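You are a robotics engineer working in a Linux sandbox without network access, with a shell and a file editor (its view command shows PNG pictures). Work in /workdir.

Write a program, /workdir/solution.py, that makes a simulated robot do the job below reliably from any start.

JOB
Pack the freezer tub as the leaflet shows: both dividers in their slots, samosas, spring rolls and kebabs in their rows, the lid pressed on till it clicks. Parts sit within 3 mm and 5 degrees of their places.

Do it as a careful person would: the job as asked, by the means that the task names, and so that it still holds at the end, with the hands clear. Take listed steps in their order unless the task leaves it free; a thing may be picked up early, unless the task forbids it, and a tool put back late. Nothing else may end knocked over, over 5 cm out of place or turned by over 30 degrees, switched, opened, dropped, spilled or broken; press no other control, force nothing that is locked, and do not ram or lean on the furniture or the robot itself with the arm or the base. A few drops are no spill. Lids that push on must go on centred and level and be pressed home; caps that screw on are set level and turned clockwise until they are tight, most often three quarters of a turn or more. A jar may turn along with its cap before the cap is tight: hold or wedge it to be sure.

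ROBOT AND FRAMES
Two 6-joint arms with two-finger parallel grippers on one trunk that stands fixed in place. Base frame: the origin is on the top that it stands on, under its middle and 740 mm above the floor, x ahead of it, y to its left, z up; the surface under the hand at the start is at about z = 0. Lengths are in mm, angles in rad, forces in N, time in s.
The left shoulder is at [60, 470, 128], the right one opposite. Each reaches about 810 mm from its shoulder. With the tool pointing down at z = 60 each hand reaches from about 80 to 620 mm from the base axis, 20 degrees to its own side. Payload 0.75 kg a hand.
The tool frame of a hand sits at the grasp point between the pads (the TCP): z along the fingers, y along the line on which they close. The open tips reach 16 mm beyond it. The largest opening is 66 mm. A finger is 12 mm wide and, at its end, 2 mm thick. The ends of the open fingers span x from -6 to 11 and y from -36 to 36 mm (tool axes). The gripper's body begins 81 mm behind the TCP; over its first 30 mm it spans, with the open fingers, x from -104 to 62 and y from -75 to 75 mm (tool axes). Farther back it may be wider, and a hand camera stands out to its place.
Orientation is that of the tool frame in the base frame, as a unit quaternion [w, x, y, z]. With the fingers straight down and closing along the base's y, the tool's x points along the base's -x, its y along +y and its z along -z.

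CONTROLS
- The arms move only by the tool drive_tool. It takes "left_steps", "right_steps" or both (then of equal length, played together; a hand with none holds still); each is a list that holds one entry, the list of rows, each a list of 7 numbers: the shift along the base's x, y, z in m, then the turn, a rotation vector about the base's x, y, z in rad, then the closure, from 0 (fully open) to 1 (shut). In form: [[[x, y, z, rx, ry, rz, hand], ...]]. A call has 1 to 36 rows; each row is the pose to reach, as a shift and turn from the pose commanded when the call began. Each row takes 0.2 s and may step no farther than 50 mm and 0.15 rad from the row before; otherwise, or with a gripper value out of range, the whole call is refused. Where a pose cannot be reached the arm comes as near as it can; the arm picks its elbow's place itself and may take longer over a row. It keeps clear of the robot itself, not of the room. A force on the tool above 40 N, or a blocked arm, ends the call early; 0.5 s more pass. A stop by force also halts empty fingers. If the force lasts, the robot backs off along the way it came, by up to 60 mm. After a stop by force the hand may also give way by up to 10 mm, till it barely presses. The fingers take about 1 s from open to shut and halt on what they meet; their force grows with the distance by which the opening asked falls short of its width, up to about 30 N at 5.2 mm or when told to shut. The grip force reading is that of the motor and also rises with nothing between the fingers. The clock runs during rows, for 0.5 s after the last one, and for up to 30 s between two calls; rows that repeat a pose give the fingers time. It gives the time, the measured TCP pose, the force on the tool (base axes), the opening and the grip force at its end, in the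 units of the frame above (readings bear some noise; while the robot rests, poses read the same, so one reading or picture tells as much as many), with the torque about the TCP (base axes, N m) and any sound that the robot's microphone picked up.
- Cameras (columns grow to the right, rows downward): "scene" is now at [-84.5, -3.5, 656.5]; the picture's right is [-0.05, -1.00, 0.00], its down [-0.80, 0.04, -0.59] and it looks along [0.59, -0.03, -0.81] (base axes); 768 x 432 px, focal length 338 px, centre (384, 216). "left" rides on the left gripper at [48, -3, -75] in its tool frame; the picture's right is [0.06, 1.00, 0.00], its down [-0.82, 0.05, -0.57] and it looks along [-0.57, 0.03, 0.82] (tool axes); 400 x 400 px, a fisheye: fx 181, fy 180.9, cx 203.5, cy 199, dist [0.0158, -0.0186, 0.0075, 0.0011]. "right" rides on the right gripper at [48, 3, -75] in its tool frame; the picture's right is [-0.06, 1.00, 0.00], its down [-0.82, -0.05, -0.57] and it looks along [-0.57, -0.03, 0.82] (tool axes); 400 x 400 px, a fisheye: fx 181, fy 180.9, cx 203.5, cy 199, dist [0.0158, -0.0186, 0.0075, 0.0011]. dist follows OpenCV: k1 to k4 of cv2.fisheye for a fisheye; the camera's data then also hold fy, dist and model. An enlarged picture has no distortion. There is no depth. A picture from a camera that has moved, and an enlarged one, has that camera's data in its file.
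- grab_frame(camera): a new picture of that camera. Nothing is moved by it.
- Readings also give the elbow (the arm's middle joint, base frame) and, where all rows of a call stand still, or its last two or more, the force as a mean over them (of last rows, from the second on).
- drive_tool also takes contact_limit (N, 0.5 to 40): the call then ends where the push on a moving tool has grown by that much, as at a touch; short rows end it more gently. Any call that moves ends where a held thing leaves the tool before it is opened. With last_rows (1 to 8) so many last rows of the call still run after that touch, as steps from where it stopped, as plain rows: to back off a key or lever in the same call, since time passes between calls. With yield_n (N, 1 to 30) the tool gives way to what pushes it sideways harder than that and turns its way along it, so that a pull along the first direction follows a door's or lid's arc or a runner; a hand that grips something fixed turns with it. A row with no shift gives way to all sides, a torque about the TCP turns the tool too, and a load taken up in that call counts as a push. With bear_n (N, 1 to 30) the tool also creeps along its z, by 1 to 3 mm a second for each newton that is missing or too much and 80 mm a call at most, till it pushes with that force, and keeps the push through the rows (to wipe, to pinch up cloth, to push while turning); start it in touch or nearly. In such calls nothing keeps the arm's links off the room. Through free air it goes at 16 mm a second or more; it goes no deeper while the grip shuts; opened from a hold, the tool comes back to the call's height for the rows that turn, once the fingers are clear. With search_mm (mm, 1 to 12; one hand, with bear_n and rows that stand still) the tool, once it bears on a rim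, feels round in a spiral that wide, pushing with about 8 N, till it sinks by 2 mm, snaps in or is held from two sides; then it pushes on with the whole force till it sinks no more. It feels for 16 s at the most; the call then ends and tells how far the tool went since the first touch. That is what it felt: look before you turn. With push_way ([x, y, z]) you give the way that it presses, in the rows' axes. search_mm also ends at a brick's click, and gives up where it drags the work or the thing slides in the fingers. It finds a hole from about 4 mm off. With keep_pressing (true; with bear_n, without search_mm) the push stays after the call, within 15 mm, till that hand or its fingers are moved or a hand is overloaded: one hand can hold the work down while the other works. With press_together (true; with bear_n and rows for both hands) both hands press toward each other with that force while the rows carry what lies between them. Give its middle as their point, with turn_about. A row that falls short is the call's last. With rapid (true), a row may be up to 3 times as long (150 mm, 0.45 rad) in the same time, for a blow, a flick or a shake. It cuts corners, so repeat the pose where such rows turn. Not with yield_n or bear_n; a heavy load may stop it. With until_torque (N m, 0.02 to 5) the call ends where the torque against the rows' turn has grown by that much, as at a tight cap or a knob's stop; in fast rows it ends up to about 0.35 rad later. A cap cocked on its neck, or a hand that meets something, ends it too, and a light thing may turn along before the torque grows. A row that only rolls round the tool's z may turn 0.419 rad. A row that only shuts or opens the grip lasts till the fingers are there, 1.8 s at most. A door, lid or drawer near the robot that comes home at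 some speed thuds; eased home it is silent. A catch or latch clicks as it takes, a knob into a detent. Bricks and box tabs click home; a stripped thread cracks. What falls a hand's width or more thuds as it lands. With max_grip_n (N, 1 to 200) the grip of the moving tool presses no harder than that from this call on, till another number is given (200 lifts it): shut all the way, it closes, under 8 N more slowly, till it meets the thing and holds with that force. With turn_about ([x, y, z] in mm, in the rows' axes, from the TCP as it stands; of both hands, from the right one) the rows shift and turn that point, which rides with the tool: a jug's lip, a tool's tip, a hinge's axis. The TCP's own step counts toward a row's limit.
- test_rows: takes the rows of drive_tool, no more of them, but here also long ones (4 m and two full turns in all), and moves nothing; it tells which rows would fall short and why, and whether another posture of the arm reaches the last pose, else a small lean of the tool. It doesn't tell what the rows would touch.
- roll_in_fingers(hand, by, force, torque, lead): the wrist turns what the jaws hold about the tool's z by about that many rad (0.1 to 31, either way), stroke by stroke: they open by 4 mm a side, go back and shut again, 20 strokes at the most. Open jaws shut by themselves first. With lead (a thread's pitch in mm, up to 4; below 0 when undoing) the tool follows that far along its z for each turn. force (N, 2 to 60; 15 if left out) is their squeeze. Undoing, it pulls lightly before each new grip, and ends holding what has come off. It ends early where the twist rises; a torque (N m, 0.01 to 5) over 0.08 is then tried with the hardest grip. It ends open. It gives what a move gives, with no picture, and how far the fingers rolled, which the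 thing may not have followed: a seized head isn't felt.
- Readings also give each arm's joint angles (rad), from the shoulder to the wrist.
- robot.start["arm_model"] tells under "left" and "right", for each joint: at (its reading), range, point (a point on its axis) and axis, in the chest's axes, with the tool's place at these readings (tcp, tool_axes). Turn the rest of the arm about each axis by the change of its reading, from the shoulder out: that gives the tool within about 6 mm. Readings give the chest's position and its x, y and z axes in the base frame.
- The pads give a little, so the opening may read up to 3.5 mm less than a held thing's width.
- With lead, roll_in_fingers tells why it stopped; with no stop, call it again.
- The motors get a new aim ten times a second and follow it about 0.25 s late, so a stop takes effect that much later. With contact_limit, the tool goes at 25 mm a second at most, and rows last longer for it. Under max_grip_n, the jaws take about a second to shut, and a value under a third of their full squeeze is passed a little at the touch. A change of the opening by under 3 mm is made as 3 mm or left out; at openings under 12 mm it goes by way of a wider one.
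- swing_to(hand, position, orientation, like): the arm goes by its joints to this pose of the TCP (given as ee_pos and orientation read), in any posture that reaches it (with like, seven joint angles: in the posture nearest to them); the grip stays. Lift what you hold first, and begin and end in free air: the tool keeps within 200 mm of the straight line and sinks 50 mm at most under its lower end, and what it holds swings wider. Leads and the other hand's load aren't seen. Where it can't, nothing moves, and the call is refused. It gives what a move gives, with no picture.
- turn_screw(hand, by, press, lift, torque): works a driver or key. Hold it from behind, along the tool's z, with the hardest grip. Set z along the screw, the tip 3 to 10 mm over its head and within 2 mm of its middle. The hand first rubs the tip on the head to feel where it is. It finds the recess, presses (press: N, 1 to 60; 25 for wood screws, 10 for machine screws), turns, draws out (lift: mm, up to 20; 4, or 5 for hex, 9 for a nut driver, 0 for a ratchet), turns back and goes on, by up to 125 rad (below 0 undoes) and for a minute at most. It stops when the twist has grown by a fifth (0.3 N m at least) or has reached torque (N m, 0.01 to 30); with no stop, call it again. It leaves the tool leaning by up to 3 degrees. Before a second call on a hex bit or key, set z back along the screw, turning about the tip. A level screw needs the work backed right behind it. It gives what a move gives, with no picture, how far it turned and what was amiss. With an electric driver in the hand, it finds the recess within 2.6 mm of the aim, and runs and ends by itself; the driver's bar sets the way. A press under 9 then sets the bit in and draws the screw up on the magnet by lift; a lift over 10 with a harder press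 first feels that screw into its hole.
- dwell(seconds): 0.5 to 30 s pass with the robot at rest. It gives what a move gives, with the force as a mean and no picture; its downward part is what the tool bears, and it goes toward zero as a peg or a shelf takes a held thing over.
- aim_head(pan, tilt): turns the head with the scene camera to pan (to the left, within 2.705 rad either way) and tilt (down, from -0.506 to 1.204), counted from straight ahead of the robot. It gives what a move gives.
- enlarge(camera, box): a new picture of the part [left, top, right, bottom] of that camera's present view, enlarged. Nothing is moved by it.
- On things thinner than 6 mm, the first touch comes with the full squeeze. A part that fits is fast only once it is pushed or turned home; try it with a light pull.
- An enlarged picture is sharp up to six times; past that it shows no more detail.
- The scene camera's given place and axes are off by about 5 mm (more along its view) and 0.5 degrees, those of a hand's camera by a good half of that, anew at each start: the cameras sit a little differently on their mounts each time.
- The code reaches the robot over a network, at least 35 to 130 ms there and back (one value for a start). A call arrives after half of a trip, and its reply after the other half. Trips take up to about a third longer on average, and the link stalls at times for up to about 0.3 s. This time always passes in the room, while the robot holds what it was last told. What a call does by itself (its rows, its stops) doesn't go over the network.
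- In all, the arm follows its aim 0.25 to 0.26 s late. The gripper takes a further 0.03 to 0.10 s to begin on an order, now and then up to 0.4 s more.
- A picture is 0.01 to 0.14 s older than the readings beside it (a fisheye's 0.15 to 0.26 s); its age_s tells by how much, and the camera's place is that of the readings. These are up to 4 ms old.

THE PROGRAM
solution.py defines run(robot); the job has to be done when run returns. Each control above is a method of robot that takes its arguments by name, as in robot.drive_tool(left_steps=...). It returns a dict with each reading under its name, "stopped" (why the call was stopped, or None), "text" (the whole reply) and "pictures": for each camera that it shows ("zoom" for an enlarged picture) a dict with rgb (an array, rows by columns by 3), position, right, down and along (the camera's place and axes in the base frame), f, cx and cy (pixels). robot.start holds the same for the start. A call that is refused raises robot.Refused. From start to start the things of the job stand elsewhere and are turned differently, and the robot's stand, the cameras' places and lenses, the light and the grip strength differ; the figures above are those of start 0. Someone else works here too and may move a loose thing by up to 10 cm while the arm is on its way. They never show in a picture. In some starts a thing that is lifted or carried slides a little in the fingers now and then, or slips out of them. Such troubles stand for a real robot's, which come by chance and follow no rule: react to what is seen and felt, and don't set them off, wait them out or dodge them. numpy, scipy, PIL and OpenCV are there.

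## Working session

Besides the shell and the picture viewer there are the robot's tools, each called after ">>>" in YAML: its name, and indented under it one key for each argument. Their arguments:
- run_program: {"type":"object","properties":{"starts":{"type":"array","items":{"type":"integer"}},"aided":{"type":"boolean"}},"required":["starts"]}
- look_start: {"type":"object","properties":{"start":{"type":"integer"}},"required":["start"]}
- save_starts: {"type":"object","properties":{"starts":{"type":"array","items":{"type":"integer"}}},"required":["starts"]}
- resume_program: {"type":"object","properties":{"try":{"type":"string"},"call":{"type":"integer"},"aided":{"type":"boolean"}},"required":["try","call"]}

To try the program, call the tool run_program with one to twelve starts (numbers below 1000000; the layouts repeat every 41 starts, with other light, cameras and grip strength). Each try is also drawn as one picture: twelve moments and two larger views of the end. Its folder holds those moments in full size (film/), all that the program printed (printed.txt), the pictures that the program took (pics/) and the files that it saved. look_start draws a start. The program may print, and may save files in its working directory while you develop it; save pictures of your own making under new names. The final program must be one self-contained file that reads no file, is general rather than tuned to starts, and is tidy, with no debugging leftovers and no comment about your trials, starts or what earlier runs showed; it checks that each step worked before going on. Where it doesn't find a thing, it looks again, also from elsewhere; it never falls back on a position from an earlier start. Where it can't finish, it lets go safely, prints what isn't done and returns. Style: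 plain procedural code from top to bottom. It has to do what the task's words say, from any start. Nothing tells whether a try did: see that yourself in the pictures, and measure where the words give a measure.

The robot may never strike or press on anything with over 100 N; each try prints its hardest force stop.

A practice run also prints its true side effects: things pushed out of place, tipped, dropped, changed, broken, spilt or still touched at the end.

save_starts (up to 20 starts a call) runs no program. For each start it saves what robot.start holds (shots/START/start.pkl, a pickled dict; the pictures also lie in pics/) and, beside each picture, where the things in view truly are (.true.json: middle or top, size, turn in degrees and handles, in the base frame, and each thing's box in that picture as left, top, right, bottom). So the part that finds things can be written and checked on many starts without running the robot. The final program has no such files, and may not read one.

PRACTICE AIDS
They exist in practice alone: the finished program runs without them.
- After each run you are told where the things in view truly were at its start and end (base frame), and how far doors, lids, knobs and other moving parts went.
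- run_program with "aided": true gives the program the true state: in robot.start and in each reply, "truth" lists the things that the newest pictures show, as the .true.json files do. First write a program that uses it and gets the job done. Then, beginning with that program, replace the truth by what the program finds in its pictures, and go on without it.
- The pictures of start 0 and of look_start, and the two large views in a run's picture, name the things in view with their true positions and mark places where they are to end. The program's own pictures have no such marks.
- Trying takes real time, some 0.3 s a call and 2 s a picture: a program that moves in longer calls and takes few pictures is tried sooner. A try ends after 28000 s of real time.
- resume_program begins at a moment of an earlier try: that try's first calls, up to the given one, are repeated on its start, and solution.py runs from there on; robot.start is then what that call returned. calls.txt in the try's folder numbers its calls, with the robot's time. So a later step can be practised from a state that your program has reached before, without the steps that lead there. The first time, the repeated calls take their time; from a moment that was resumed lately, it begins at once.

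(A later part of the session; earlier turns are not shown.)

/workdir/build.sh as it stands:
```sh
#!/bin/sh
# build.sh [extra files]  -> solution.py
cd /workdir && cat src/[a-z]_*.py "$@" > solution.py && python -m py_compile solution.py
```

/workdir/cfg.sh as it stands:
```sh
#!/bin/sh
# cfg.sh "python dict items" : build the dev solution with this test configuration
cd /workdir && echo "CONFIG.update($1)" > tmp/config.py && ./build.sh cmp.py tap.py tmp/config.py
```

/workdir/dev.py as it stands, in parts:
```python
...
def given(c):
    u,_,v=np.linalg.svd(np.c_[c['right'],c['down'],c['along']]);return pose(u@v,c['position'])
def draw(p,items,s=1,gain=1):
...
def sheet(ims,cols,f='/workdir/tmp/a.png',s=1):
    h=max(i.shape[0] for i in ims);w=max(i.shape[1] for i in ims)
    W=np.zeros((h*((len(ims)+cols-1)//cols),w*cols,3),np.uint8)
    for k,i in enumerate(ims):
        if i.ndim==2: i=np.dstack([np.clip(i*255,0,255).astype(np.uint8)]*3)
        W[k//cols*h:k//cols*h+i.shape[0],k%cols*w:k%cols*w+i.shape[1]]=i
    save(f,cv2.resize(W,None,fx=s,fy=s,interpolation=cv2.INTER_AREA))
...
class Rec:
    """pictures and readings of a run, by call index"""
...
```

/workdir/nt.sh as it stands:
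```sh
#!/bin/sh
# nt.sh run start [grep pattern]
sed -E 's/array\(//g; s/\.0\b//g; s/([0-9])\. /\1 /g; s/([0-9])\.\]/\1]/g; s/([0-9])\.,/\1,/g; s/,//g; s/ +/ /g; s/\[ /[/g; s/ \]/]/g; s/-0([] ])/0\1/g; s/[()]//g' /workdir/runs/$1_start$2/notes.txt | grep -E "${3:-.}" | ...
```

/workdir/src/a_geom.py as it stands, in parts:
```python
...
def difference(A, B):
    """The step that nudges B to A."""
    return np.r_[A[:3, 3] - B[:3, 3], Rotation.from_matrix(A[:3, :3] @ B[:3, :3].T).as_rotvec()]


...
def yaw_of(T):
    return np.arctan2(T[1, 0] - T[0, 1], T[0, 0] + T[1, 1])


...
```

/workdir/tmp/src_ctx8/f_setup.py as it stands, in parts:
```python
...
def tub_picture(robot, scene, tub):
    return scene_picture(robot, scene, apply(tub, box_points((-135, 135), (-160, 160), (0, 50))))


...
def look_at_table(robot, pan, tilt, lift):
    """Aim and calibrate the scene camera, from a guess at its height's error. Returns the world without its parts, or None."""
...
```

```bash
cd /workdir && cat tap.py && ./cfg.sh "drop={'divider':(1,)},stop=99" && python -m py_compile solution.py && tail -5 solution.py && for n in 370 140 137 128 371 304 211 343 346 376; do echo -n "$n:$((n%41)) "; done
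```

```text
# ---- development only
import pickle,time,traceback
DEG=np.array([1,1,1,57.3,57.3,57.3])
np.set_printoptions(precision=1,suppress=True,linewidth=170)
def note(*a):
    with open('notes.txt','a') as f: print('%4d'%(len(TAP.log)-1),*[round(float(v),2) if isinstance(v,(float,np.floating)) else v for v in a],file=f)
def show(name,p,kind,T):
    im=np.ascontiguousarray(p['rgb']).copy()
    outline=tub_outline if kind=='tub' else outline_of(kind)
    for _,e in outline(inv(p['eye'])@T):
        P=apply(T,e[:,:3]);h=hidden(p['eye'][:3,3],P,p['blocks'],1)
        for q,hh in zip(pixels_of(p,P),h):
            if abs(q).max()<3000: cv2.circle(im,tuple(int(v) for v in q.round()),1,(0,0,255) if hh else (255,0,0),-1)
    cv2.imwrite('v%04d_%s.jpg'%(len(TAP.log)-1,name),im[...,::-1])
def keep(*a):
    thin=lambda d:{k:v for k,v in d.items() if not(isinstance(v,np.ndarray) and v.size>5000 and k!='rgb')}
    arms,world=a
    arms=[dict(x,lens=dict(thin(x['lens']),rgb=np.zeros((400,400,0))),reply=TAP.thin(x['reply'])) for x in arms]
    pickle.dump((arms,dict(world,scene=dict(thin(world['scene']),rgb=np.zeros((432,768,0))))),open('state%04d.pkl'%(len(TAP.log)-1),'wb'))
class Tap:
    def __init__(s,robot): s.r=robot;s.start=robot.start;s.Refused=robot.Refused;s.log=[('start',{},s.thin(robot.start))];s.truth=robot.start.get('truth');s.n=0
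    def thin(s,r): return dict(r,pictures={k:{a:b for a,b in v.items() if a!='rgb'} for k,v in r.get('pictures',{}).items()})
    def __getattr__(s,name):
        def call(**kw):
            try: r=getattr(s.r,name)(**kw)
            except s.Refused as e:
                s.log.append((name,kw,{'refused':str(e)}));raise
            s.log.append((name,kw,s.thin(r)))
            if r.get('truth'): s.truth=r['truth']
            if r.get('pictures'): s.n+=1
            if r.get('stopped'): note('   STOPPED',r['stopped'][:110])
            for k in r:
                if k=='heard' and r[k]: note('   SOUND',r[k])
            return r
        return call
_run=run
def run(robot):
    global TAP
    TAP=Tap(robot)
    try: _run(TAP)
    except Exception: print(traceback.format_exc()[-1200:])
    finally: pickle.dump(TAP.log,open('log.pkl','wb'));print('calls',len(TAP.log),'pics',TAP.n,'cpu',round(time.process_time()))


INJ={'left':0,'rows':None}
CONFIG=dict(drop={},stop=99)
def stop_here(number): return number>CONFIG['stop']
def inject(move,world):
    """let the part fall after a random number of rows"""
    kind=move['part']['kind']
    if 'rng' not in INJ: INJ['rng']=np.random.default_rng(int(abs(sum(TAP.start['left_joint angles'])*1e4+TAP.start['head pan, tilt'][0]*1e5))+CONFIG.get('seed',0));INJ['n']={}
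    n=INJ['n'][kind]=INJ['n'].get(kind,0)+1
    INJ['rows']=None
    if n in CONFIG['drop'].get(kind,()): INJ['rows']=int(INJ['rng'].integers(*CONFIG.get('rows',(3,26))));INJ['arm']=move['arm']
    if INJ['rows'] is not None and CONFIG.get('over'):
        INJ['rows']=None;arm=move['arm'];g=INJ['rng']
        if 'aside' in move and move['part'].get('known'):
            CONFIG['drop'][kind]=tuple(k+1 if k>=n else k for k in CONFIG['drop'][kind]);return
        spot=apply(world['tub'],[g.uniform(-125,105),g.uniform(-140,140),g.uniform(75,110)])
        follow(TAP,arm,straight(arm,raised(arm['tool'],45)))
        travel(TAP,arm,within_reach(arm,pose(arm['tool'][:3,:3],spot),590));INJ['rows']=0
_send=send
def send(robot,arm,commands,**options):
    if INJ['rows'] is not None and arm is INJ['arm']:
        if len(commands)<=INJ['rows']: INJ['rows']-=len(commands)
        else:
            k,INJ['rows']=INJ['rows'],None
            c=arm['closure']
            if k: _send(robot,arm,commands[:k],**options)
            arm['closure']=max(0,1-(arm['opening']+9)/66);_send(robot,arm,[arm['command']]*4)
            arm['closure']=c;_send(robot,arm,[arm['command']]*4)
            arm['stopped']='the held thing left the tool';note('   DROPPED',arm['tool'][:3,3],arm['opening'])
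            return False
    return _send(robot,arm,commands,**options)
_holders=holders
def holders(world):
    return [({},0) if n in CONFIG.get('skip',()) else h for n,h in enumerate(_holders(world))]
    return _send(robot,arm,commands,**options)
_holders=holders
def holders(world):
    return [({},0) if n in CONFIG.get('skip',()) else h for n,h in enumerate(_holders(world))]
CONFIG.update(drop={'divider':(1,)},stop=99)
370:1 140:17 137:14 128:5 371:2 304:17 211:6 343:15 346:18 376:7 
```

```bash
cd /workdir && ./cfg.sh "drop={},stop=99" && python -m py_compile solution.py && tail -1 solution.py
```

```text
CONFIG.update(drop={},stop=99)
```

>>> run_program:
  starts: [370,140,371,304,211,343,346,376]
  aided: true

```text
start 370: the program ran to its end; ended at 322 s after 176 calls; force stops 0; side effects: none; picture: runs/043_start370/film.png
truly, at the start (base frame, mm): freezer tub middle [402.0, -8.0, 33.0], turned -90.0 degrees; teal divider middle [245.0, -8.0, 38.0], turned -90.0 degrees; teal divider middle [205.0, -8.0, 38.0], turned -90.0 degrees; samosa middle [136.0, 288.0, 11.0], turned 169.0 degrees; samosa middle [517.0, 362.0, 23.0], turned -157.0 degrees; samosa middle [513.0, 268.0, 23.0], turned 149.0 degrees; spring roll middle [435.0, 380.0, 24.0], turned -87.0 degrees; spring roll middle [365.0, 380.0, 24.0], turned -94.0 degrees; spring roll middle [279.0, 332.0, 24.0], turned -106.0 degrees; spring roll middle [165.0, 164.0, 20.0], turned 136.0 degrees; kebab middle [482.0, 170.0, 21.0], turned 137.0 degrees; kebab middle [385.0, 187.0, 21.0], turned -20.0 degrees; kebab middle [140.0, 75.0, 9.0], turned 149.0 degrees; kebab middle [282.0, 206.0, 21.0], turned -99.0 degrees; clear lid middle [340.0, -339.0, 27.0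], turned 14.0 degrees; yellow napkin middle [386.0, -594.0, 18.0], its own corners [[355.0, -617.0, 1.0], [272.0, -558.0, 13.0], [461.0, -622.0, 18.0], [483.0, -660.0, 1.0]], 20% lying open
truly, at the end (base frame, mm): freezer tub middle [402.0, -8.0, 33.0], turned -90.0 degrees; teal divider middle [245.0, -8.0, 38.0], turned -90.0 degrees; teal divider middle [205.0, -8.0, 38.0], turned -90.0 degrees; samosa middle [136.0, 288.0, 11.0], turned 169.0 degrees; samosa middle [517.0, 362.0, 23.0], turned -157.0 degrees; samosa middle [513.0, 268.0, 23.0], turned 149.0 degrees; spring roll middle [435.0, 380.0, 24.0], turned -87.0 degrees; spring roll middle [365.0, 380.0, 24.0], turned -94.0 degrees; spring roll middle [279.0, 332.0, 24.0], turned -106.0 degrees; spring roll middle [165.0, 164.0, 20.0], turned 136.0 degrees; kebab middle [482.0, 170.0, 21.0], turned 137.0 degrees; kebab middle [385.0, 187.0, 21.0], turned -20.0 degrees; kebab middle [140.0, 75.0, 9.0], turned 149.0 degrees; kebab middle [282.0, 206.0, 21.0], turned -99.0 degrees; clear lid middle [340.0, -339.0, 27.0], turned 14.0 degrees; yellow napkin middle [386.0, -594.0, 18.0], its own corners [[355.0, -617.0, 1.0], [272.0, -558.0, 13.0], [461.0, -622.0, 18.0], [483.0, -660.0, 1.0]], 20% lying open
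Nothing is done: the tub could not be made out.
calls 177 pics 82 cpu 22

start 140: the program ran to its end; ended at 1023 s after 582 calls; force stops 0; side effects: none; picture: runs/043_start140/film.png
truly, at the start (base frame, mm): freezer tub middle [402.0, -8.0, 33.0], turned -90.0 degrees; teal divider middle [245.0, -8.0, 38.0], turned -90.0 degrees; teal divider middle [205.0, -8.0, 38.0], turned -90.0 degrees; samosa middle [153.0, 279.0, 11.0], turned -83.0 degrees; samosa middle [353.0, 273.0, 23.0], turned -102.0 degrees; samosa middle [453.0, 276.0, 23.0], turned -86.0 degrees; spring roll middle [497.0, 395.0, 24.0], turned 1.0 degrees; spring roll middle [381.0, 376.0, 24.0], turned -90.0 degrees; spring roll middle [220.0, 269.0, 24.0], turned 78.0 degrees; spring roll middle [222.0, 405.0, 24.0], turned -122.0 degrees; kebab middle [451.0, 181.0, 21.0], turned 3.0 degrees; kebab middle [366.0, 190.0, 21.0], turned 132.0 degrees; kebab middle [126.0, 212.0, 9.0], turned 87.0 degrees; kebab middle [137.0, 56.0, 9.0], turned -144.0 degrees; clear lid middle [350.0, -300.0, 27.0], turned 0.0 degrees; white divider holder middle [225.0, -8.0, 22.0], turned -90.0 degrees
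truly, at the end (base frame, mm): freezer tub middle [402.0, -9.0, 33.0], turned -91.0 degrees; teal divider middle [402.0, -65.0, 34.0], turned 179.0 degrees; teal divider middle [402.0, 40.0, 34.0], turned 0.0 degrees; samosa middle [327.0, 76.0, 27.0], turned 150.0 degrees; samosa middle [471.0, 74.0, 27.0], turned 149.0 degrees; samosa middle [410.0, 82.0, 27.0], turned -90.0 degrees; spring roll middle [376.0, -13.0, 28.0], turned -91.0 degrees; spring roll middle [429.0, -13.0, 28.0], turned -91.0 degrees; spring roll middle [484.0, -12.0, 28.0], turned -90.0 degrees; spring roll middle [322.0, -12.0, 28.0], turned -91.0 degrees; kebab middle [374.0, -104.0, 25.0], turned -73.0 degrees; kebab middle [320.0, -102.0, 25.0], turned -153.0 degrees; kebab middle [426.0, -104.0, 25.0], turned 87.0 degrees; kebab middle [481.0, -104.0, 25.0], turned -144.0 degrees; clear lid middle [402.0, -9.0, 61.0], turned 89.0 degrees; yellow napkin middle [386.0, -594.0, 18.0], its own corners [[355.0, -617.0, 1.0], [272.0, -558.0, 13.0], [461.0, -622.0, 18.0], [483.0, -660.0, 1.0]], 20% lying open
tries 11311111211121 worst (2.2, 5) (1.0, 5)
The tub is packed and closed.
calls 583 pics 170 cpu 61

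start 371: the program ran to its end; ended at 361 s after 191 calls; force stops 0; side effects: none; picture: runs/043_start371/film.png
truly, at the start (base frame, mm): freezer tub middle [402.0, -8.0, 33.0], turned -90.0 degrees; teal divider middle [245.0, -8.0, 38.0], turned -90.0 degrees; teal divider middle [205.0, -8.0, 38.0], turned -90.0 degrees; samosa middle [253.0, 276.0, 23.0], turned -82.0 degrees; samosa middle [366.0, 291.0, 23.0], turned 27.0 degrees; samosa middle [468.0, 317.0, 23.0], turned 77.0 degrees; spring roll middle [516.0, 419.0, 24.0], turned -102.0 degrees; spring roll middle [552.0, 287.0, 12.0], turned 107.0 degrees; spring roll middle [271.0, 386.0, 24.0], turned -88.0 degrees; spring roll middle [132.0, 306.0, 12.0], turned 61.0 degrees; kebab middle [465.0, 187.0, 21.0], turned -90.0 degrees; kebab middle [396.0, 173.0, 21.0], turned -112.0 degrees; kebab middle [116.0, 177.0, 9.0], turned 69.0 degrees; kebab middle [140.0, 22.0, 9.0], turned -119.0 degrees; clear lid middle [309.0, -293.0, 27.0], turned 180.0 degrees; yellow napkin middle [386.0, -594.0, 18.0], its own corners [[355.0, -617.0, 1.0], [272.0, -558.0, 13.0], [461.0, -622.0, 18.0], [483.0, -660.0, 1.0]], 20% lying open
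truly, at the end (base frame, mm): freezer tub middle [402.0, -8.0, 33.0], turned -90.0 degrees; teal divider middle [245.0, -8.0, 38.0], turned -90.0 degrees; teal divider middle [205.0, -8.0, 38.0], turned -90.0 degrees; samosa middle [253.0, 276.0, 23.0], turned -82.0 degrees; samosa middle [366.0, 291.0, 23.0], turned 27.0 degrees; samosa middle [468.0, 317.0, 23.0], turned 77.0 degrees; spring roll middle [516.0, 419.0, 24.0], turned -102.0 degrees; spring roll middle [552.0, 287.0, 12.0], turned 107.0 degrees; spring roll middle [271.0, 386.0, 24.0], turned -88.0 degrees; spring roll middle [132.0, 306.0, 12.0], turned 61.0 degrees; kebab middle [465.0, 187.0, 21.0], turned -90.0 degrees; kebab middle [396.0, 173.0, 21.0], turned -112.0 degrees; kebab middle [116.0, 177.0, 9.0], turned 69.0 degrees; kebab middle [140.0, 22.0, 9.0], turned -119.0 degrees; clear lid middle [309.0, -293.0, 27.0], turned 180.0 degrees; yellow napkin middle [386.0, -594.0, 18.0], its own corners [[355.0, -617.0, 1.0], [272.0, -558.0, 13.0], [461.0, -622.0, 18.0], [483.0, -660.0, 1.0]], 20% lying open
Nothing is done: the tub could not be made out.
calls 192 pics 80 cpu 20

start 304: the program ran to its end; ended at 1113 s after 654 calls; force stops 0; side effects: none; picture: runs/043_start304/film.png
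truly, at the start (base frame, mm): freezer tub middle [402.0, -8.0, 33.0], turned -90.0 degrees; teal divider middle [245.0, -8.0, 38.0], turned -90.0 degrees; teal divider middle [205.0, -8.0, 38.0], turned -90.0 degrees; samosa middle [153.0, 279.0, 11.0], turned -83.0 degrees; samosa middle [353.0, 273.0, 23.0], turned -102.0 degrees; samosa middle [453.0, 276.0, 23.0], turned -86.0 degrees; spring roll middle [497.0, 395.0, 24.0], turned 1.0 degrees; spring roll middle [381.0, 376.0, 24.0], turned -90.0 degrees; spring roll middle [220.0, 269.0, 24.0], turned 78.0 degrees; spring roll middle [222.0, 405.0, 24.0], turned -122.0 degrees; kebab middle [451.0, 181.0, 21.0], turned 3.0 degrees; kebab middle [366.0, 190.0, 21.0], turned 132.0 degrees; kebab middle [126.0, 212.0, 9.0], turned 87.0 degrees; kebab middle [137.0, 56.0, 9.0], turned -144.0 degrees; clear lid middle [350.0, -300.0, 27.0], turned 0.0 degrees; yellow napkin middle [386.0, -594.0, 18.0], its own corners [[355.0, -617.0, 1.0], [272.0, -558.0, 13.0], [461.0, -622.0, 18.0], [483.0, -660.0, 1.0]], 20% lying open
truly, at the end (base frame, mm): freezer tub middle [403.0, -9.0, 33.0], turned -90.0 degrees; teal divider middle [402.0, -66.0, 34.0], turned 180.0 degrees; teal divider middle [403.0, 40.0, 34.0], turned 0.0 degrees; samosa middle [327.0, 76.0, 27.0], turned 150.0 degrees; samosa middle [399.0, 76.0, 27.0], turned 151.0 degrees; samosa middle [482.0, 81.0, 27.0], turned -91.0 degrees; spring roll middle [484.0, -13.0, 28.0], turned -90.0 degrees; spring roll middle [431.0, -13.0, 28.0], turned -90.0 degrees; spring roll middle [377.0, -13.0, 28.0], turned 90.0 degrees; spring roll middle [321.0, -12.0, 28.0], turned -90.0 degrees; kebab middle [375.0, -104.0, 25.0], turned -72.0 degrees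; kebab middle [324.0, -103.0, 25.0], turned -152.0 degrees; kebab middle [429.0, -104.0, 25.0], turned 64.0 degrees; kebab middle [483.0, -103.0, 25.0], turned -143.0 degrees; clear lid middle [403.0, -9.0, 61.0], turned 90.0 degrees; yellow napkin middle [386.0, -594.0, 18.0], its own corners [[355.0, -617.0, 1.0], [272.0, -558.0, 13.0], [461.0, -622.0, 18.0], [483.0, -660.0, 1.0]], 20% lying open
tries 11211112113121 worst (2.2, 12) (1.0, 3)
The tub is packed and closed.
calls 655 pics 182 cpu 78

start 211: the program ran to its end; ended at 1135 s after 632 calls; force stops 0; side effects: none; picture: runs/043_start211/film.png
truly, at the start (base frame, mm): freezer tub middle [402.0, -8.0, 33.0], turned -90.0 degrees; teal divider middle [245.0, -8.0, 38.0], turned -90.0 degrees; teal divider middle [205.0, -8.0, 38.0], turned -90.0 degrees; samosa middle [112.0, 287.0, 11.0], turned 76.0 degrees; samosa middle [353.0, 273.0, 23.0], turned -102.0 degrees; samosa middle [452.0, 304.0, 23.0], turned -172.0 degrees; spring roll middle [515.0, 335.0, 24.0], turned -84.0 degrees; spring roll middle [368.0, 395.0, 24.0], turned -179.0 degrees; spring roll middle [257.0, 173.0, 24.0], turned -15.0 degrees; spring roll middle [187.0, 293.0, 24.0], turned 76.0 degrees; kebab middle [464.0, 171.0, 21.0], turned -135.0 degrees; kebab middle [340.0, 168.0, 21.0], turned -77.0 degrees; kebab middle [149.0, 99.0, 9.0], turned -49.0 degrees; kebab middle [206.0, 390.0, 21.0], turned -102.0 degrees; clear lid middle [350.0, -300.0, 27.0], turned 0.0 degrees; yellow napkin middle [386.0, -594.0, 18.0], its own corners [[355.0, -617.0, 1.0], [272.0, -558.0, 13.0], [461.0, -622.0, 18.0], [483.0, -660.0, 1.0]], 20% lying open
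truly, at the end (base frame, mm): freezer tub middle [405.0, -6.0, 33.0], turned -90.0 degrees; teal divider middle [405.0, 42.0, 34.0], turned 0.0 degrees; teal divider middle [406.0, -62.0, 34.0], turned -180.0 degrees; samosa middle [472.0, 91.0, 27.0], turned 30.0 degrees; samosa middle [329.0, 79.0, 27.0], turned 151.0 degrees; samosa middle [400.0, 92.0, 27.0], turned 30.0 degrees; spring roll middle [378.0, -10.0, 28.0], turned -90.0 degrees; spring roll middle [485.0, -9.0, 28.0], turned 90.0 degrees; spring roll middle [433.0, -10.0, 28.0], turned -90.0 degrees; spring roll middle [323.0, -9.0, 28.0], turned 90.0 degrees; kebab middle [433.0, -102.0, 25.0], turned -167.0 degrees; kebab middle [378.0, -101.0, 25.0], turned -121.0 degrees; kebab middle [485.0, -101.0, 25.0], turned -34.0 degrees; kebab middle [324.0, -101.0, 25.0], turned -72.0 degrees; clear lid middle [405.0, -6.0, 61.0], turned 90.0 degrees; yellow napkin middle [386.0, -594.0, 18.0], its own corners [[355.0, -617.0, 1.0], [272.0, -558.0, 13.0], [461.0, -622.0, 18.0], [483.0, -660.0, 1.0]], 20% lying open
tries 21231111111121 worst (1.6, 10) (1.0, 4)
The tub is packed and closed.
calls 633 pics 186 cpu 76

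start 343: the program ran to its end; ended at 1421 s after 820 calls; force stops 0; side effects: none; picture: runs/043_start343/film.png
truly, at the start (base frame, mm): freezer tub middle [402.0, -8.0, 33.0], turned -90.0 degrees; teal divider middle [245.0, -8.0, 38.0], turned -90.0 degrees; teal divider middle [205.0, -8.0, 38.0], turned -90.0 degrees; samosa middle [123.0, 46.0, 11.0], turned 156.0 degrees; samosa middle [359.0, 353.0, 23.0], turned 91.0 degrees; samosa middle [436.0, 394.0, 23.0], turned 95.0 degrees; spring roll middle [538.0, 376.0, 19.0], turned 38.0 degrees; spring roll middle [536.0, 292.0, 20.0], turned -176.0 degrees; spring roll middle [302.0, 470.0, 12.0], turned -6.0 degrees; spring roll middle [206.0, 336.0, 24.0], turned -108.0 degrees; kebab middle [502.0, 182.0, 21.0], turned -2.0 degrees; kebab middle [381.0, 169.0, 21.0], turned 46.0 degrees; kebab middle [163.0, 215.0, 15.0], turned 130.0 degrees; kebab middle [281.0, 330.0, 21.0], turned 50.0 degrees; clear lid middle [350.0, -300.0, 27.0], turned 0.0 degrees; white divider holder middle [225.0, -8.0, 22.0], turned -90.0 degrees
truly, at the end (base frame, mm): freezer tub middle [404.0, -6.0, 33.0], turned -90.0 degrees; teal divider middle [404.0, -63.0, 34.0], turned -180.0 degrees; teal divider middle [404.0, 42.0, 34.0], turned 0.0 degrees; samosa middle [473.0, 76.0, 27.0], turned 150.0 degrees; samosa middle [400.0, 92.0, 27.0], turned 30.0 degrees; samosa middle [329.0, 93.0, 27.0], turned 30.0 degrees; spring roll middle [323.0, -10.0, 28.0], turned -90.0 degrees; spring roll middle [378.0, -11.0, 28.0], turned 90.0 degrees; spring roll middle [485.0, -10.0, 28.0], turned -90.0 degrees; spring roll middle [430.0, -10.0, 28.0], turned 90.0 degrees; kebab middle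 [431.0, -101.0, 25.0], turned -47.0 degrees; kebab middle [484.0, -101.0, 25.0], turned 121.0 degrees; kebab middle [324.0, -102.0, 25.0], turned -150.0 degrees; kebab middle [378.0, -102.0, 25.0], turned -42.0 degrees; clear lid middle [404.0, -6.0, 61.0], turned 90.0 degrees; yellow napkin middle [387.0, -593.0, 18.0], its own corners [[355.0, -617.0, 1.0], [272.0, -558.0, 13.0], [461.0, -621.0, 18.0], [484.0, -659.0, 1.0]], 20% lying open
tries 11311214321231 worst (2.3, 2) (0.0, 13)
The tub is packed and closed.
calls 821 pics 234 cpu 95

start 346: the program ran to its end; ended at 1611 s after 873 calls; force stops 0; side effects: none; picture: runs/043_start346/film.png
truly, at the start (base frame, mm): freezer tub middle [402.0, -8.0, 33.0], turned -90.0 degrees; teal divider middle [245.0, -8.0, 38.0], turned -90.0 degrees; teal divider middle [205.0, -8.0, 38.0], turned -90.0 degrees; samosa middle [149.0, 328.0, 11.0], turned -159.0 degrees; samosa middle [353.0, 273.0, 23.0], turned -102.0 degrees; samosa middle [545.0, 277.0, 13.0], turned -46.0 degrees; spring roll middle [517.0, 393.0, 24.0], turned 94.0 degrees; spring roll middle [382.0, 394.0, 24.0], turned 112.0 degrees; spring roll middle [240.0, 441.0, 21.0], turned 104.0 degrees; spring roll middle [212.0, 237.0, 24.0], turned 42.0 degrees; kebab middle [465.0, 187.0, 21.0], turned -90.0 degrees; kebab middle [385.0, 187.0, 21.0], turned -20.0 degrees; kebab middle [128.0, 36.0, 9.0], turned 45.0 degrees; kebab middle [128.0, 145.0, 9.0], turned -136.0 degrees; clear lid middle [350.0, -300.0, 27.0], turned 0.0 degrees; yellow napkin middle [386.0, -594.0, 18.0], its own corners [[355.0, -617.0, 1.0], [272.0, -558.0, 13.0], [461.0, -622.0, 18.0], [483.0, -660.0, 1.0]], 20% lying open
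truly, at the end (base frame, mm): freezer tub middle [401.0, -7.0, 33.0], turned -90.0 degrees; teal divider middle [401.0, -63.0, 34.0], turned -180.0 degrees; teal divider middle [401.0, 42.0, 34.0], turned 0.0 degrees; samosa middle [398.0, 77.0, 26.0], turned -30.0 degrees; samosa middle [471.0, 76.0, 27.0], turned 149.0 degrees; samosa middle [338.0, 84.0, 27.0], turned -88.0 degrees; spring roll middle [481.0, -10.0, 28.0], turned -90.0 degrees; spring roll middle [428.0, -10.0, 28.0], turned 90.0 degrees; spring roll middle [320.0, -12.0, 28.0], turned -90.0 degrees; spring roll middle [374.0, -11.0, 28.0], turned 90.0 degrees; kebab middle [374.0, -101.0, 25.0], turned 165.0 degrees; kebab middle [320.0, -102.0, 25.0], turned 55.0 degrees; kebab middle [482.0, -102.0, 25.0], turned 45.0 degrees; kebab middle [427.0, -101.0, 25.0], turned -145.0 degrees; clear lid middle [401.0, -7.0, 61.0], turned 90.0 degrees; yellow napkin middle [386.0, -594.0, 18.0], its own corners [[355.0, -617.0, 1.0], [272.0, -558.0, 13.0], [461.0, -622.0, 18.0], [483.0, -660.0, 1.0]], 20% lying open
tries 11345111313121 worst (2.2, 2) (2.0, 4)
The tub is packed and closed.
calls 874 pics 251 cpu 137

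start 376: the program ran to its end; ended at 1112 s after 650 calls; force stops 0; side effects: none; picture: runs/043_start376/film.png
truly, at the start (base frame, mm): freezer tub middle [402.0, -58.0, 33.0], turned -90.0 degrees; teal divider middle [245.0, -58.0, 38.0], turned -90.0 degrees; teal divider middle [205.0, -58.0, 38.0], turned -90.0 degrees; samosa middle [293.0, 340.0, 23.0], turned -99.0 degrees; samosa middle [353.0, 223.0, 23.0], turned -102.0 degrees; samosa middle [453.0, 226.0, 23.0], turned -86.0 degrees; spring roll middle [450.0, 344.0, 24.0], turned -37.0 degrees; spring roll middle [541.0, 318.0, 19.0], turned -55.0 degrees; spring roll middle [130.0, 139.0, 12.0], turned -36.0 degrees; spring roll middle [204.0, 377.0, 24.0], turned -47.0 degrees; kebab middle [482.0, 135.0, 21.0], turned 4.0 degrees; kebab middle [409.0, 129.0, 21.0], turned -143.0 degrees; kebab middle [232.0, 163.0, 21.0], turned -113.0 degrees; kebab middle [120.0, 58.0, 9.0], turned -86.0 degrees; clear lid middle [316.0, -403.0, 27.0], turned -169.0 degrees; yellow napkin middle [386.0, -644.0, 18.0], its own corners [[355.0, -667.0, 1.0], [272.0, -608.0, 13.0], [461.0, -672.0, 18.0], [483.0, -710.0, 1.0]], 20% lying open
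truly, at the end (base frame, mm): freezer tub middle [407.0, -52.0, 33.0], turned -90.0 degrees; teal divider middle [407.0, -3.0, 34.0], turned -180.0 degrees; teal divider middle [407.0, -108.0, 34.0], turned -180.0 degrees; samosa middle [486.0, 38.0, 27.0], turned -90.0 degrees; samosa middle [402.0, 32.0, 27.0], turned 151.0 degrees; samosa middle [342.0, 39.0, 27.0], turned -90.0 degrees; spring roll middle [433.0, -56.0, 28.0], turned -90.0 degrees; spring roll middle [326.0, -56.0, 28.0], turned -90.0 degrees; spring roll middle [487.0, -53.0, 28.0], turned -90.0 degrees; spring roll middle [381.0, -56.0, 28.0], turned -90.0 degrees; kebab middle [379.0, -148.0, 25.0], turned -11.0 degrees; kebab middle [327.0, -147.0, 25.0], turned -66.0 degrees; kebab middle [433.0, -147.0, 25.0], turned -98.0 degrees; kebab middle [488.0, -145.0, 25.0], turned -100.0 degrees; clear lid middle [407.0, -52.0, 61.0], turned -90.0 degrees; yellow napkin middle [386.0, -644.0, 18.0], its own corners [[355.0, -667.0, 1.0], [272.0, -608.0, 13.0], [461.0, -672.0, 18.0], [483.0, -710.0, 1.0]], 20% lying open
tries 11211112311121 worst (2.7, 5) (1.0, 3)
The tub is packed and closed.
calls 651 pics 181 cpu 61
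```

```bash
cd /workdir && ls runs | tail -30 && for s in 370 371; do echo == $s; ./nt.sh 043 $s; ls runs/043_start$s | head -20; done; for s in 140 304 211 343 346 376; do echo == $s; ./nt.sh 043 $s "calibrated|tubshare|STOPPED|around|inspect"; done
```

```text
031_start89
031_start90
031_start92
031_start93
031_start95
031_start97
031_start99
032_start101
032_start86
032_start89
032_start92
032_start93
033_start89
034_start89
035_start123
035_start125
035_start128
035_start130
035_start132
035_start135
035_start137
035_start140
043_start140
043_start211
043_start304
043_start343
043_start346
043_start370
043_start371
043_start376
== 370
 13 tubshare 0.12
 20 tubshare 0.81
 50 tubshare 0.8
 50 left calibrated 0.44 tub moved [0 0] [-0.8 -1.6 3.1 -2.5 1.7 -0.6]
 82 tubshare 0.8
 82 left calibrated 0.73 tub moved [0 0] [-2.5 0 0.4 2.4 2.4 -1.4]
 112 tubshare 0.8
 112 right calibrated 0.4 tub moved [0 0] [0.4 -1.7 3.9 -2.8 -2.1 -2.8]
 144 tubshare 0.79
 144 right calibrated 0.42 tub moved [0 0] [0.2 1.8 -2.7 -1.4 0.9 -2.8]
 176 tubshare 0.79
 176 right calibrated 0.51 tub moved [0 0] [2.1 0.6 0.8 -2.8 -0.6 -1.6]
calls.txt
film
film.png
log.pkl
notes.txt
pics
printed.txt
solution.py
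== 371
 41 tubshare 0.85
 41 left calibrated 0.42 tub moved [0 0] [1.5 -1.4 1.2 -5.5 -1.5 2.5]
 71 tubshare 0.85
 71 left calibrated 0.57 tub moved [0 0] [1.2 -0.9 0.6 -6.4 -0.8 2.4]
 101 tubshare 0.86
 101 left calibrated 0.75 tub moved [0 0] [0.4 -0.9 0.1 -5.4 -0.9 1.8]
 131 tubshare 0.85
 131 right calibrated 0.44 tub moved [0 0] [-2.6 -0.1 0.5 4.6 -2.9 -1.6]
 161 tubshare 0.86
 161 right calibrated 0.38 tub moved [0 0] [-3.7 0.1 0.3 7.4 0.6 -2.1]
 191 tubshare 0.85
 191 right calibrated 0.42 tub moved [0 0] [-0.6 -1.5 1.1 4.9 1.5 -0.1]
calls.txt
film
film.png
log.pkl
notes.txt
pics
printed.txt
solution.py
== 140
 41 left calibrated 0.82 tub moved [0 0] [0.4 -0.1 0 -0.2 -1.1 0.6]
 71 right calibrated 0.82 tub moved [0 0] [-0.1 -0.5 0.4 1.4 -1.4 0.3]
 116 inspect 0.99 [399.7 42.5 36.8] [0.4 1.9] [[402 40 34] 0 0]
 158 inspect 0.85 [400.7 -62.9 35.4] [0 1.3] [[403 -64 34] 180 0]
== 304
 41 left calibrated 0.8 tub moved [0 0] [0.5 -0.1 0.1 0 -1.1 0.6]
 71 right calibrated 0.82 tub moved [0 0] [0.3 -0.6 0.7 1.3 -1.6 0.4]
 117 inspect 0.91 [397.5 46.2 35.4] [0.8 2] [[403 39 34] 0 0]
 164 inspect 0.85 [402.2 -59.9 32.7] [0.2 2.2] [[403 -65 34] -180 0]
 478 inspect 0.97 resting [123 216.9 5.6] [-36.1 0] [[126 212 9] 87 0]
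== 211
 41 left calibrated 0.84 tub moved [0.1 0] [-0.2 0.1 0.1 0 1.7 0.2]
 71 right calibrated 0.83 tub moved [0 0] [-1.4 -0.5 -0.2 3.1 1.6 0.1]
 98 inspect 0.93 [209.5 -12.1 38.5] [89.7 2.3] [[205 -8 38] -90 0]
 138 inspect 0.91 [401.5 36.3 35.9] [-0.2 1.8] [[402 41 34] 0 0]
 184 inspect 0.81 [405.8 -69.8 34.4] [-0.1 3.7] [[405 -63 34] -180 0]
 249 STOPPED stopped in row 10 left hand: the held thing left the tool; the commanded pose is now the measured one
 266 inspect 1 [432 155.4 28.2] [-98.4 32.5] [[426 153 25] 168 31]
== 343
 41 left calibrated 0.81 tub moved [0 0] [-1.8 0.6 -0.1 5 0 0.2]
 71 right calibrated 0.81 tub moved [0 0] [1.8 -0.3 1.1 -4.2 -0.7 0.8]
 118 inspect 0.9 [402.5 46.2 36.4] [0.2 2] [[402 41 34] 0 0]
 164 inspect 0.84 [406.5 -59.2 34.2] [0 3.1] [[404 -63 34] -180 0]
 420 inspect 0.97 resting [127.5 87.1 15] [-88.9 0] [[123 83 12] 91 0]
 432 STOPPED stopped in row 7 right hand: the held thing left the tool; the commanded pose is now the measured one
 447 inspect 0.97 [125.5 87.5 16] [-88.6 4.5] [[121 84 12] 91 0]
 491 STOPPED stopped in row 7 left hand: the held thing left the tool; the commanded pose is now the measured one
 506 inspect 0.99 resting [134.4 -0.7 15.6] [-89.9 0] [[130 -5 12] -90 0]
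== 346
 41 left calibrated 0.81 tub moved [0 0] [-0.5 0.3 0.3 -0.4 -0.7 -0.4]
 71 right calibrated 0.86 tub moved [0 0] [0.1 -0.3 -0.1 -1.4 0.9 -1.3]
 113 inspect 0.94 [401.2 37.7 36.5] [-0.2 1.8] [[402 41 34] 0 0]
 159 inspect 0.9 [401 -68.6 36] [-0.3 2.2] [[402 -64 34] -180 0]
 259 STOPPED stopped in row 8 left hand: the held thing left the tool; the commanded pose is now the measured one
 276 inspect 0.94 [164.5 329.1 18.7] [56.2 79.3] [[158 324 14] -111 79]
 328 inspect 0.98 resting [59.3 -84.9 12.4] [101.7 0.1] [[51 -90 10] -48 177]
 394 around 0.97 [545.2 267.3 16.4]
 409 inspect 0.94 resting [545.6 266.7 15.4] [164.8 22.9] [[545 277 13] -47 26]
 679 STOPPED stopped in row 7 right hand: the held thing left the tool; the commanded pose is now the measured one
 695 inspect 1 resting [130.4 143.1 5.9] [15.2 0] [[126 145 9] -136 0]
 725 inspect 1 resting [130.6 143.3 5.8] [-65.7 0] [[126 145 9] -136 0]
== 376
 41 left calibrated 0.85 tub moved [0 0] [0 -0.2 0.5 0 -0.5 3.1]
 71 right calibrated 0.83 tub moved [0 0] [1.1 0.1 -0.1 -1.5 -0.4 0.9]
 130 inspect 1 [403 1.2 34.4] [0.1 2] [[405 -5 34] 180 0]
 175 inspect 0.96 [402.4 -102.6 35.7] [0.4 1.5] [[407 -109 34] -180 0]
```

```bash
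cd /workdir && cat dev.py && cat ed.py && ls runs/043_start371/pics | grep png | head -100 | tr '\n' ' '
```

```text
import pickle,glob,sys,time
import numpy as np
np.set_printoptions(precision=2,suppress=True,linewidth=170)
for f in sorted(glob.glob(__import__('os').environ.get('SRC','/workdir/src')+'/[a-z]_*.py')): exec(compile(open(f).read(),f,'exec'))
def load(run): return pickle.load(open(run+'/log.pkl','rb'))
def save(f,im): cv2.imwrite(f,np.ascontiguousarray(im[...,::-1]))
def given(c):
    u,_,v=np.linalg.svd(np.c_[c['right'],c['down'],c['along']]);return pose(u@v,c['position'])
def draw(p,items,s=1,gain=1):
    im=cv2.resize(np.clip(p['rgb']*float(gain),0,255).astype(np.uint8),None,fx=s,fy=s,interpolation=cv2.INTER_CUBIC)
    for outline,T in items:
        M=inv(p['eye'])@T
        for name,e in outline(M):
            P=apply(T,e[:,:3]);h=hidden(p['eye'][:3,3],P,p['blocks'],1)
            for q,hh in zip(pixels_of(p,P),h):
                if abs(q).max()<3000: cv2.circle(im,tuple(int(v) for v in((q+.5)*s-.5).round()),1,(0,0,255) if hh else (255,0,0),-1)
    return im
def sheet(ims,cols,f='/workdir/tmp/a.png',s=1):
    h=max(i.shape[0] for i in ims);w=max(i.shape[1] for i in ims)
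    W=np.zeros((h*((len(ims)+cols-1)//cols),w*cols,3),np.uint8)
    for k,i in enumerate(ims):
        if i.ndim==2: i=np.dstack([np.clip(i*255,0,255).astype(np.uint8)]*3)
        W[k//cols*h:k//cols*h+i.shape[0],k%cols*w:k%cols*w+i.shape[1]]=i
    save(f,cv2.resize(W,None,fx=s,fy=s,interpolation=cv2.INTER_AREA))
def last(start=None): return sorted(glob.glob('/workdir/runs/*_start%s'%('*' if start is None else start)))[-1]
exec(open('/workdir/cmp.py').read())
class Fake:
    def __init__(s,r):
        s.L=load(r);s.r=r;s.files=sorted(f for f in glob.glob(r+'/pics/*.png') if '/000_' not in f)
        s.P=[dict(next(iter(x['pictures'].values())),rgb=cv2.imread(f)[...,::-1].copy()) for (n,k,x),f in zip([l for l in s.L[1:] if l[2].get('pictures')],s.files)]
    def aim_head(s,**k): pass
    def grab_frame(s,**k): return {'pictures':{'scene':s.P[2]}}
    def enlarge(s,camera,box):
        c=[(np.abs(np.array(k['box'])-box).sum(),i) for i,k in enumerate([l[1] for l in s.L[1:] if l[2].get('pictures')]) if k.get('camera')=='scene' and 'box' in k]
        return {'pictures':{'zoom':s.P[min(c)[1]]}}
class Rec:
    """pictures and readings of a run, by call index"""
    def __init__(s,r):
        s.r=r;s.L=load(r);fs=sorted(f for f in glob.glob(r+'/pics/*.png') if '/000_' not in f)
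        fs.sort(key=lambda f:int(f.split('/')[-1].split('_')[0]))
        s.files=dict(zip([i for i,l in enumerate(s.L) if i and l[2].get('pictures')],fs))
        s.states=sorted(glob.glob(r+'/state*.pkl'))
        s.notes=[(int(l[:4]),l[4:].strip()) for l in open(r+'/notes.txt') if l[:4].strip().isdigit()]
    def state(s,i):
        c=[f for f in s.states if int(f[-8:-4])<=i] or s.states[:1]
        return pickle.load(open(c[-1],'rb'))
    def arm(s,i,name):
        a=[a for a in s.state(i)[0] if a['name']==name][0]
        take_reading(a,[l[2] for l in s.L[:i+1] if name+'_joint angles' in l[2]][-1]);return a
    def pic(s,i):
        n,k,r=s.L[i];p=dict(next(iter(r['pictures'].values())),rgb=cv2.imread(s.files[i])[...,::-1].copy())
        if k['camera']=='scene':
            sc=s.state(i)[1]['scene'];return dict(p,eye=sc['eye'],cast=sc['cast'],range=750,blocks=[])
        a=s.arm(i,k['camera'])
        return dict(p,eye=a['tool']@a['mount'],cast=a['cast'],range=110,q=a['q'],opening=a['opening'],blocks=moved_blocks(a['tool'],hand_blocks(a['opening'])),arm=a)
    def calls(s,word): return [i for i,t in s.notes if t.startswith(word)]
def sub(f,a,b,n=1):
    f='/workdir/src/'+f if not f.startswith('/') else f
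    s=open(f).read();assert s.count(a)==n,(f,a,s.count(a));open(f,'w').write(s.replace(a,b))
def cut(f,a,b,new):
    """replace from the start of a up to (not including) b"""
    f='/workdir/src/'+f if not f.startswith('/') else f
    s=open(f).read();assert s.count(a)==1,(f,a,s.count(a));i=s.index(a);j=s.index(b,i+1) if b else len(s);open(f,'w').write(s[:i]+new+s[j:])
000_left.png 000_right.png 000_scene.png 002_left.png 003_zoom.png 005_right.png 006_zoom.png 008_scene.png 009_zoom.png 010_zoom.png 011_zoom.png 016_zoom.png 018_zoom.png 019_left.png 022_left.png 024_left.png 028_left.png 031_left.png 033_left.png 037_left.png 041_left.png 045_left.png 049_zoom.png 054_zoom.png 056_zoom.png 057_left.png 060_left.png 063_left.png 067_left.png 069_left.png 072_left.png 076_left.png 079_left.png 083_left.png 087_zoom.png 092_zoom.png 094_zoom.png 095_left.png 098_left.png 100_left.png 104_left.png 106_left.png 109_left.png 113_left.png 116_left.png 120_left.png 123_zoom.png 128_zoom.png 130_zoom.png 131_right.png 133_right.png 136_right.png 139_right.png 141_right.png 144_right.png 147_right.png 151_right.png 154_right.png 158_zoom.png 162_zoom.png 164_zoom.png 165_right.png 168_right.png 170_right.png 173_right.png 176_right.png 178_right.png 181_right.png 185_right.png 188_right.png 191_zoom.png 196_zoom.png 198_zoom.png 199_right.png 201_right.png 203_right.png 207_right.png 209_right.png 211_right.png 214_right.png 218_right.png 221_right.png 224_zoom.png 
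```

```bash
cd /workdir && cat > t70.py <<'E'
exec(open('dev.py').read())
def note(*a): print(*a)
class Replay:
    """gives back the recorded replies in order"""
    def __init__(s,r,i=1):
        s.R=Rec(r);s.i=i
    def nxt(s,name,kw):
        while s.R.L[s.i][0]!=name or s.R.L[s.i][1].get('camera')!=kw.get('camera'): s.i+=1
        n,k,r=s.R.L[s.i]
        if s.i in s.R.files:
            key=next(iter(r['pictures']));r=dict(r,pictures={key:dict(r['pictures'][key],rgb=cv2.imread(s.R.files[s.i])[...,::-1].copy())})
        s.i+=1;return r
    def __getattr__(s,name): return lambda **kw:s.nxt(name,kw)
if __name__=='__main__':
  ims=[]
  for st in (370,371):
    rb=Replay('runs/043_start%d'%st)
    w=look_at_table(rb,0,1.0,0) or look_at_table(rb,-.15,.9,10)
    sc=w['scene'];print(st,'tub',w['tub'][:3,3],np.degrees(yaw_of(w['tub'])),'mat',w['mat'][:3,3],np.degrees(yaw_of(w['mat'])),'eye',difference(sc['eye'],given(sc))*[1,1,1,57,57,57],'cast',sc['cast'])
    ims.append(draw(sc,[(tub_outline,w['tub']),(mat_outline,w['mat'])]))
    p=tub_picture(rb,sc,w['tub']);im=draw(p,[(tub_outline,w['tub']),(rim_outline,w['tub'])]);ims.append(cv2.resize(im,None,fx=432/im.shape[0],fy=432/im.shape[0]))
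  sheet(ims,2)
E
python t70.py
```

```text
  tubshare 0.11616161616161616
  tubshare 0.811965811965812
370 tub [368.32 -19.03  12.  ] 0.22542620916995912 mat [323.74 -18.91   0.  ] 0.09009383107887006 eye [ 0.    0.   19.35 -1.21  2.75 -0.01] cast [0.14 0.28]
371 tub [371.9 -10.9  12. ] 0.5636612540412292 mat [328.5   -6.93   0.  ] 0.2875427158476804 eye [ 0.    0.   21.2  -1.04  3.05  0.01] cast [0.32 0.42]
```

View /workdir/tmp/a.png

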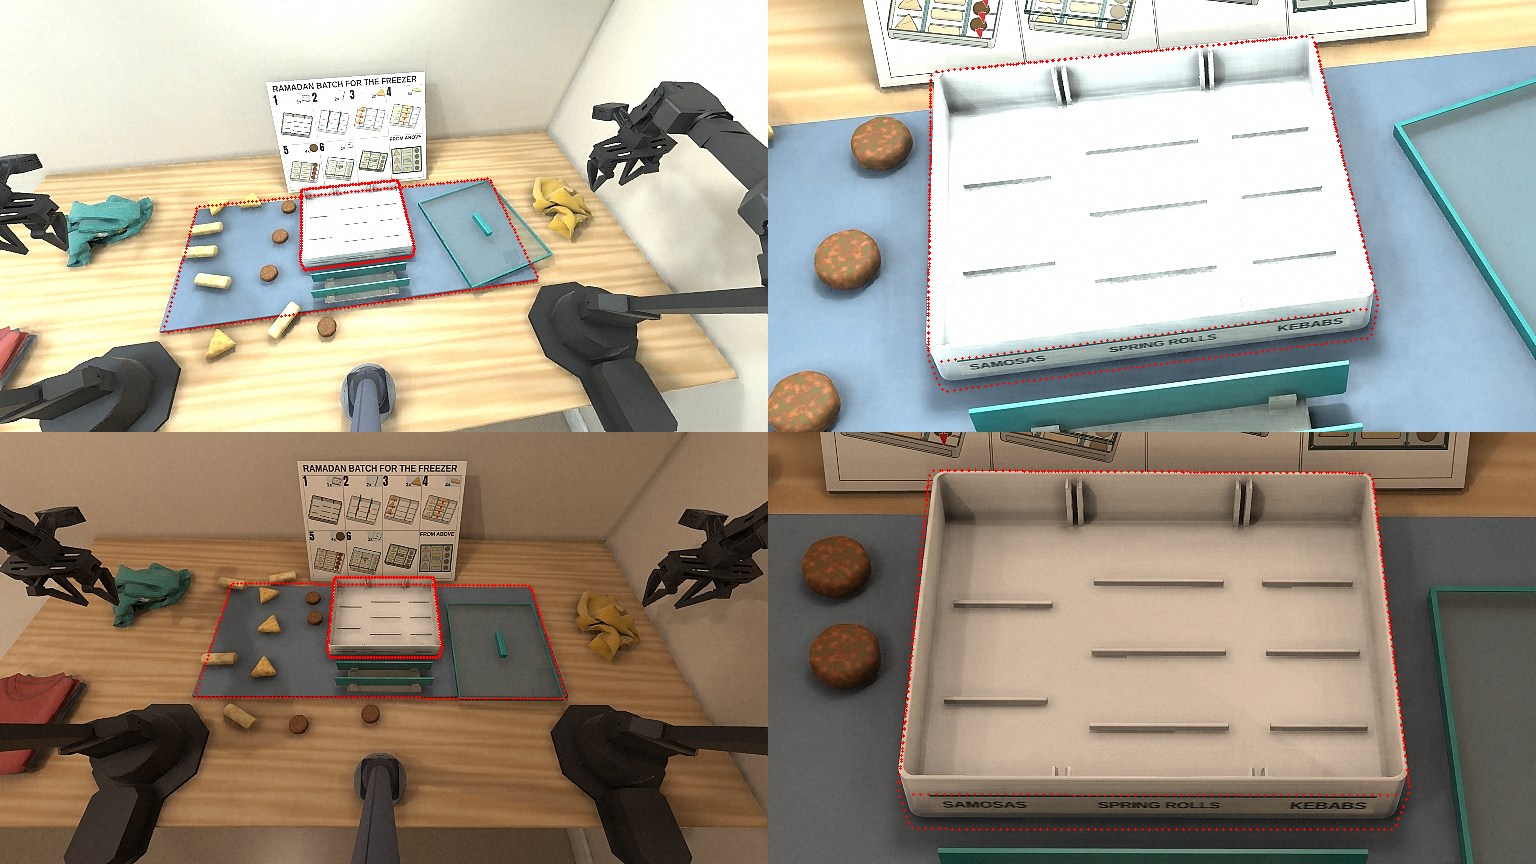

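```bash
cd /workdir && cat > t71.py <<'E'
exec(open('t70.py').read().split("if __name__")[0])
_ls=level_scene
def level_scene(scene,things,views):
    r=_ls(scene,things,views);print('  level',difference(scene['eye'],given(scene))[2:5]*[1,57,57],[T[:2,3] for T in r]);return r
_ft=find_tub
def find_tub(robot,world):
    print('  before',world['tub'][:2,3]);r=_ft(robot,world);print('  find',world['tub'][:2,3],r[1]);global PIC;PIC=(r[0],world['tub']);return r
ims=[]
for st in (370,371,140,304,346):
    print(st);rb=Replay('runs/043_start%d'%st)
    w=look_at_table(rb,0,1.0,0)
    im=draw(PIC[0],[(tub_outline,PIC[1]),(rim_outline,PIC[1])]);ims.append(cv2.resize(im,None,fx=432/im.shape[0],fy=432/im.shape[0]))
    if not w:
        w=look_at_table(rb,-.15,.9,10)
        im=draw(PIC[0],[(tub_outline,PIC[1]),(rim_outline,PIC[1])]);ims.append(cv2.resize(im,None,fx=432/im.shape[0],fy=432/im.shape[0]))
sheet(ims[:4],2)
E
python t71.py; ls runs/*/log.pkl | wc -l; ls -d runs/* | wc -l; ls shots | wc -l
```

```text
370
  level [-0.2   0.07  0.56] [array([344.75,   4.16])]
  before [334.04 796.31]
  tubshare 0.11616161616161616
  find [334.04 796.31] 0.11616161616161616
  level [ 0.35 -0.16  0.65] [array([343.77,   0.45]), array([327.14, 792.66])]
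  level [-0.14  0.06  0.54] [array([346.02,   3.96])]
  before [398.4   -4.02]
  tubshare 0.811965811965812
  find [396.26  -5.13] 0.811965811965812
  level [19.35 -1.21  2.75] [array([323.74, -18.91]), array([368.32, -19.03])]
371
  level [-1.58 -0.4   0.32] [array([356.06,   3.91])]
  before [408.81  -2.83]
  find [407.    -4.14] 1.0
  level [21.2  -1.04  3.05] [array([328.5 ,  -6.93]), array([371.9, -10.9])]
140
  level [-2.93 -0.16  0.03] [array([349.31,   2.93])]
  before [402.8   -4.05]
  find [400.84  -5.35] 1.0
  level [-3.09 -0.21 -0.14] [array([351.73,   2.08]), array([403.6 ,  -5.91])]
304
  level [-1.03  0.01 -0.29] [array([347.58,   6.75])]
  before [400.39  -0.47]
  find [398.84  -1.48] 1.0
  level [-0.84 -0.02 -0.39] [array([349.11,   6.19]), array([400.68,  -1.79])]
346
  level [ 4.02 -0.14 -0.01] [array([352.6 ,  -3.68])]
  before [405.52 -10.76]
  find [403.6  -12.06] 1.0
  level [ 4.4  -0.09 -0.13] [array([354.42,  -2.92]), array([405.81, -11.44])]
138
155
160
```

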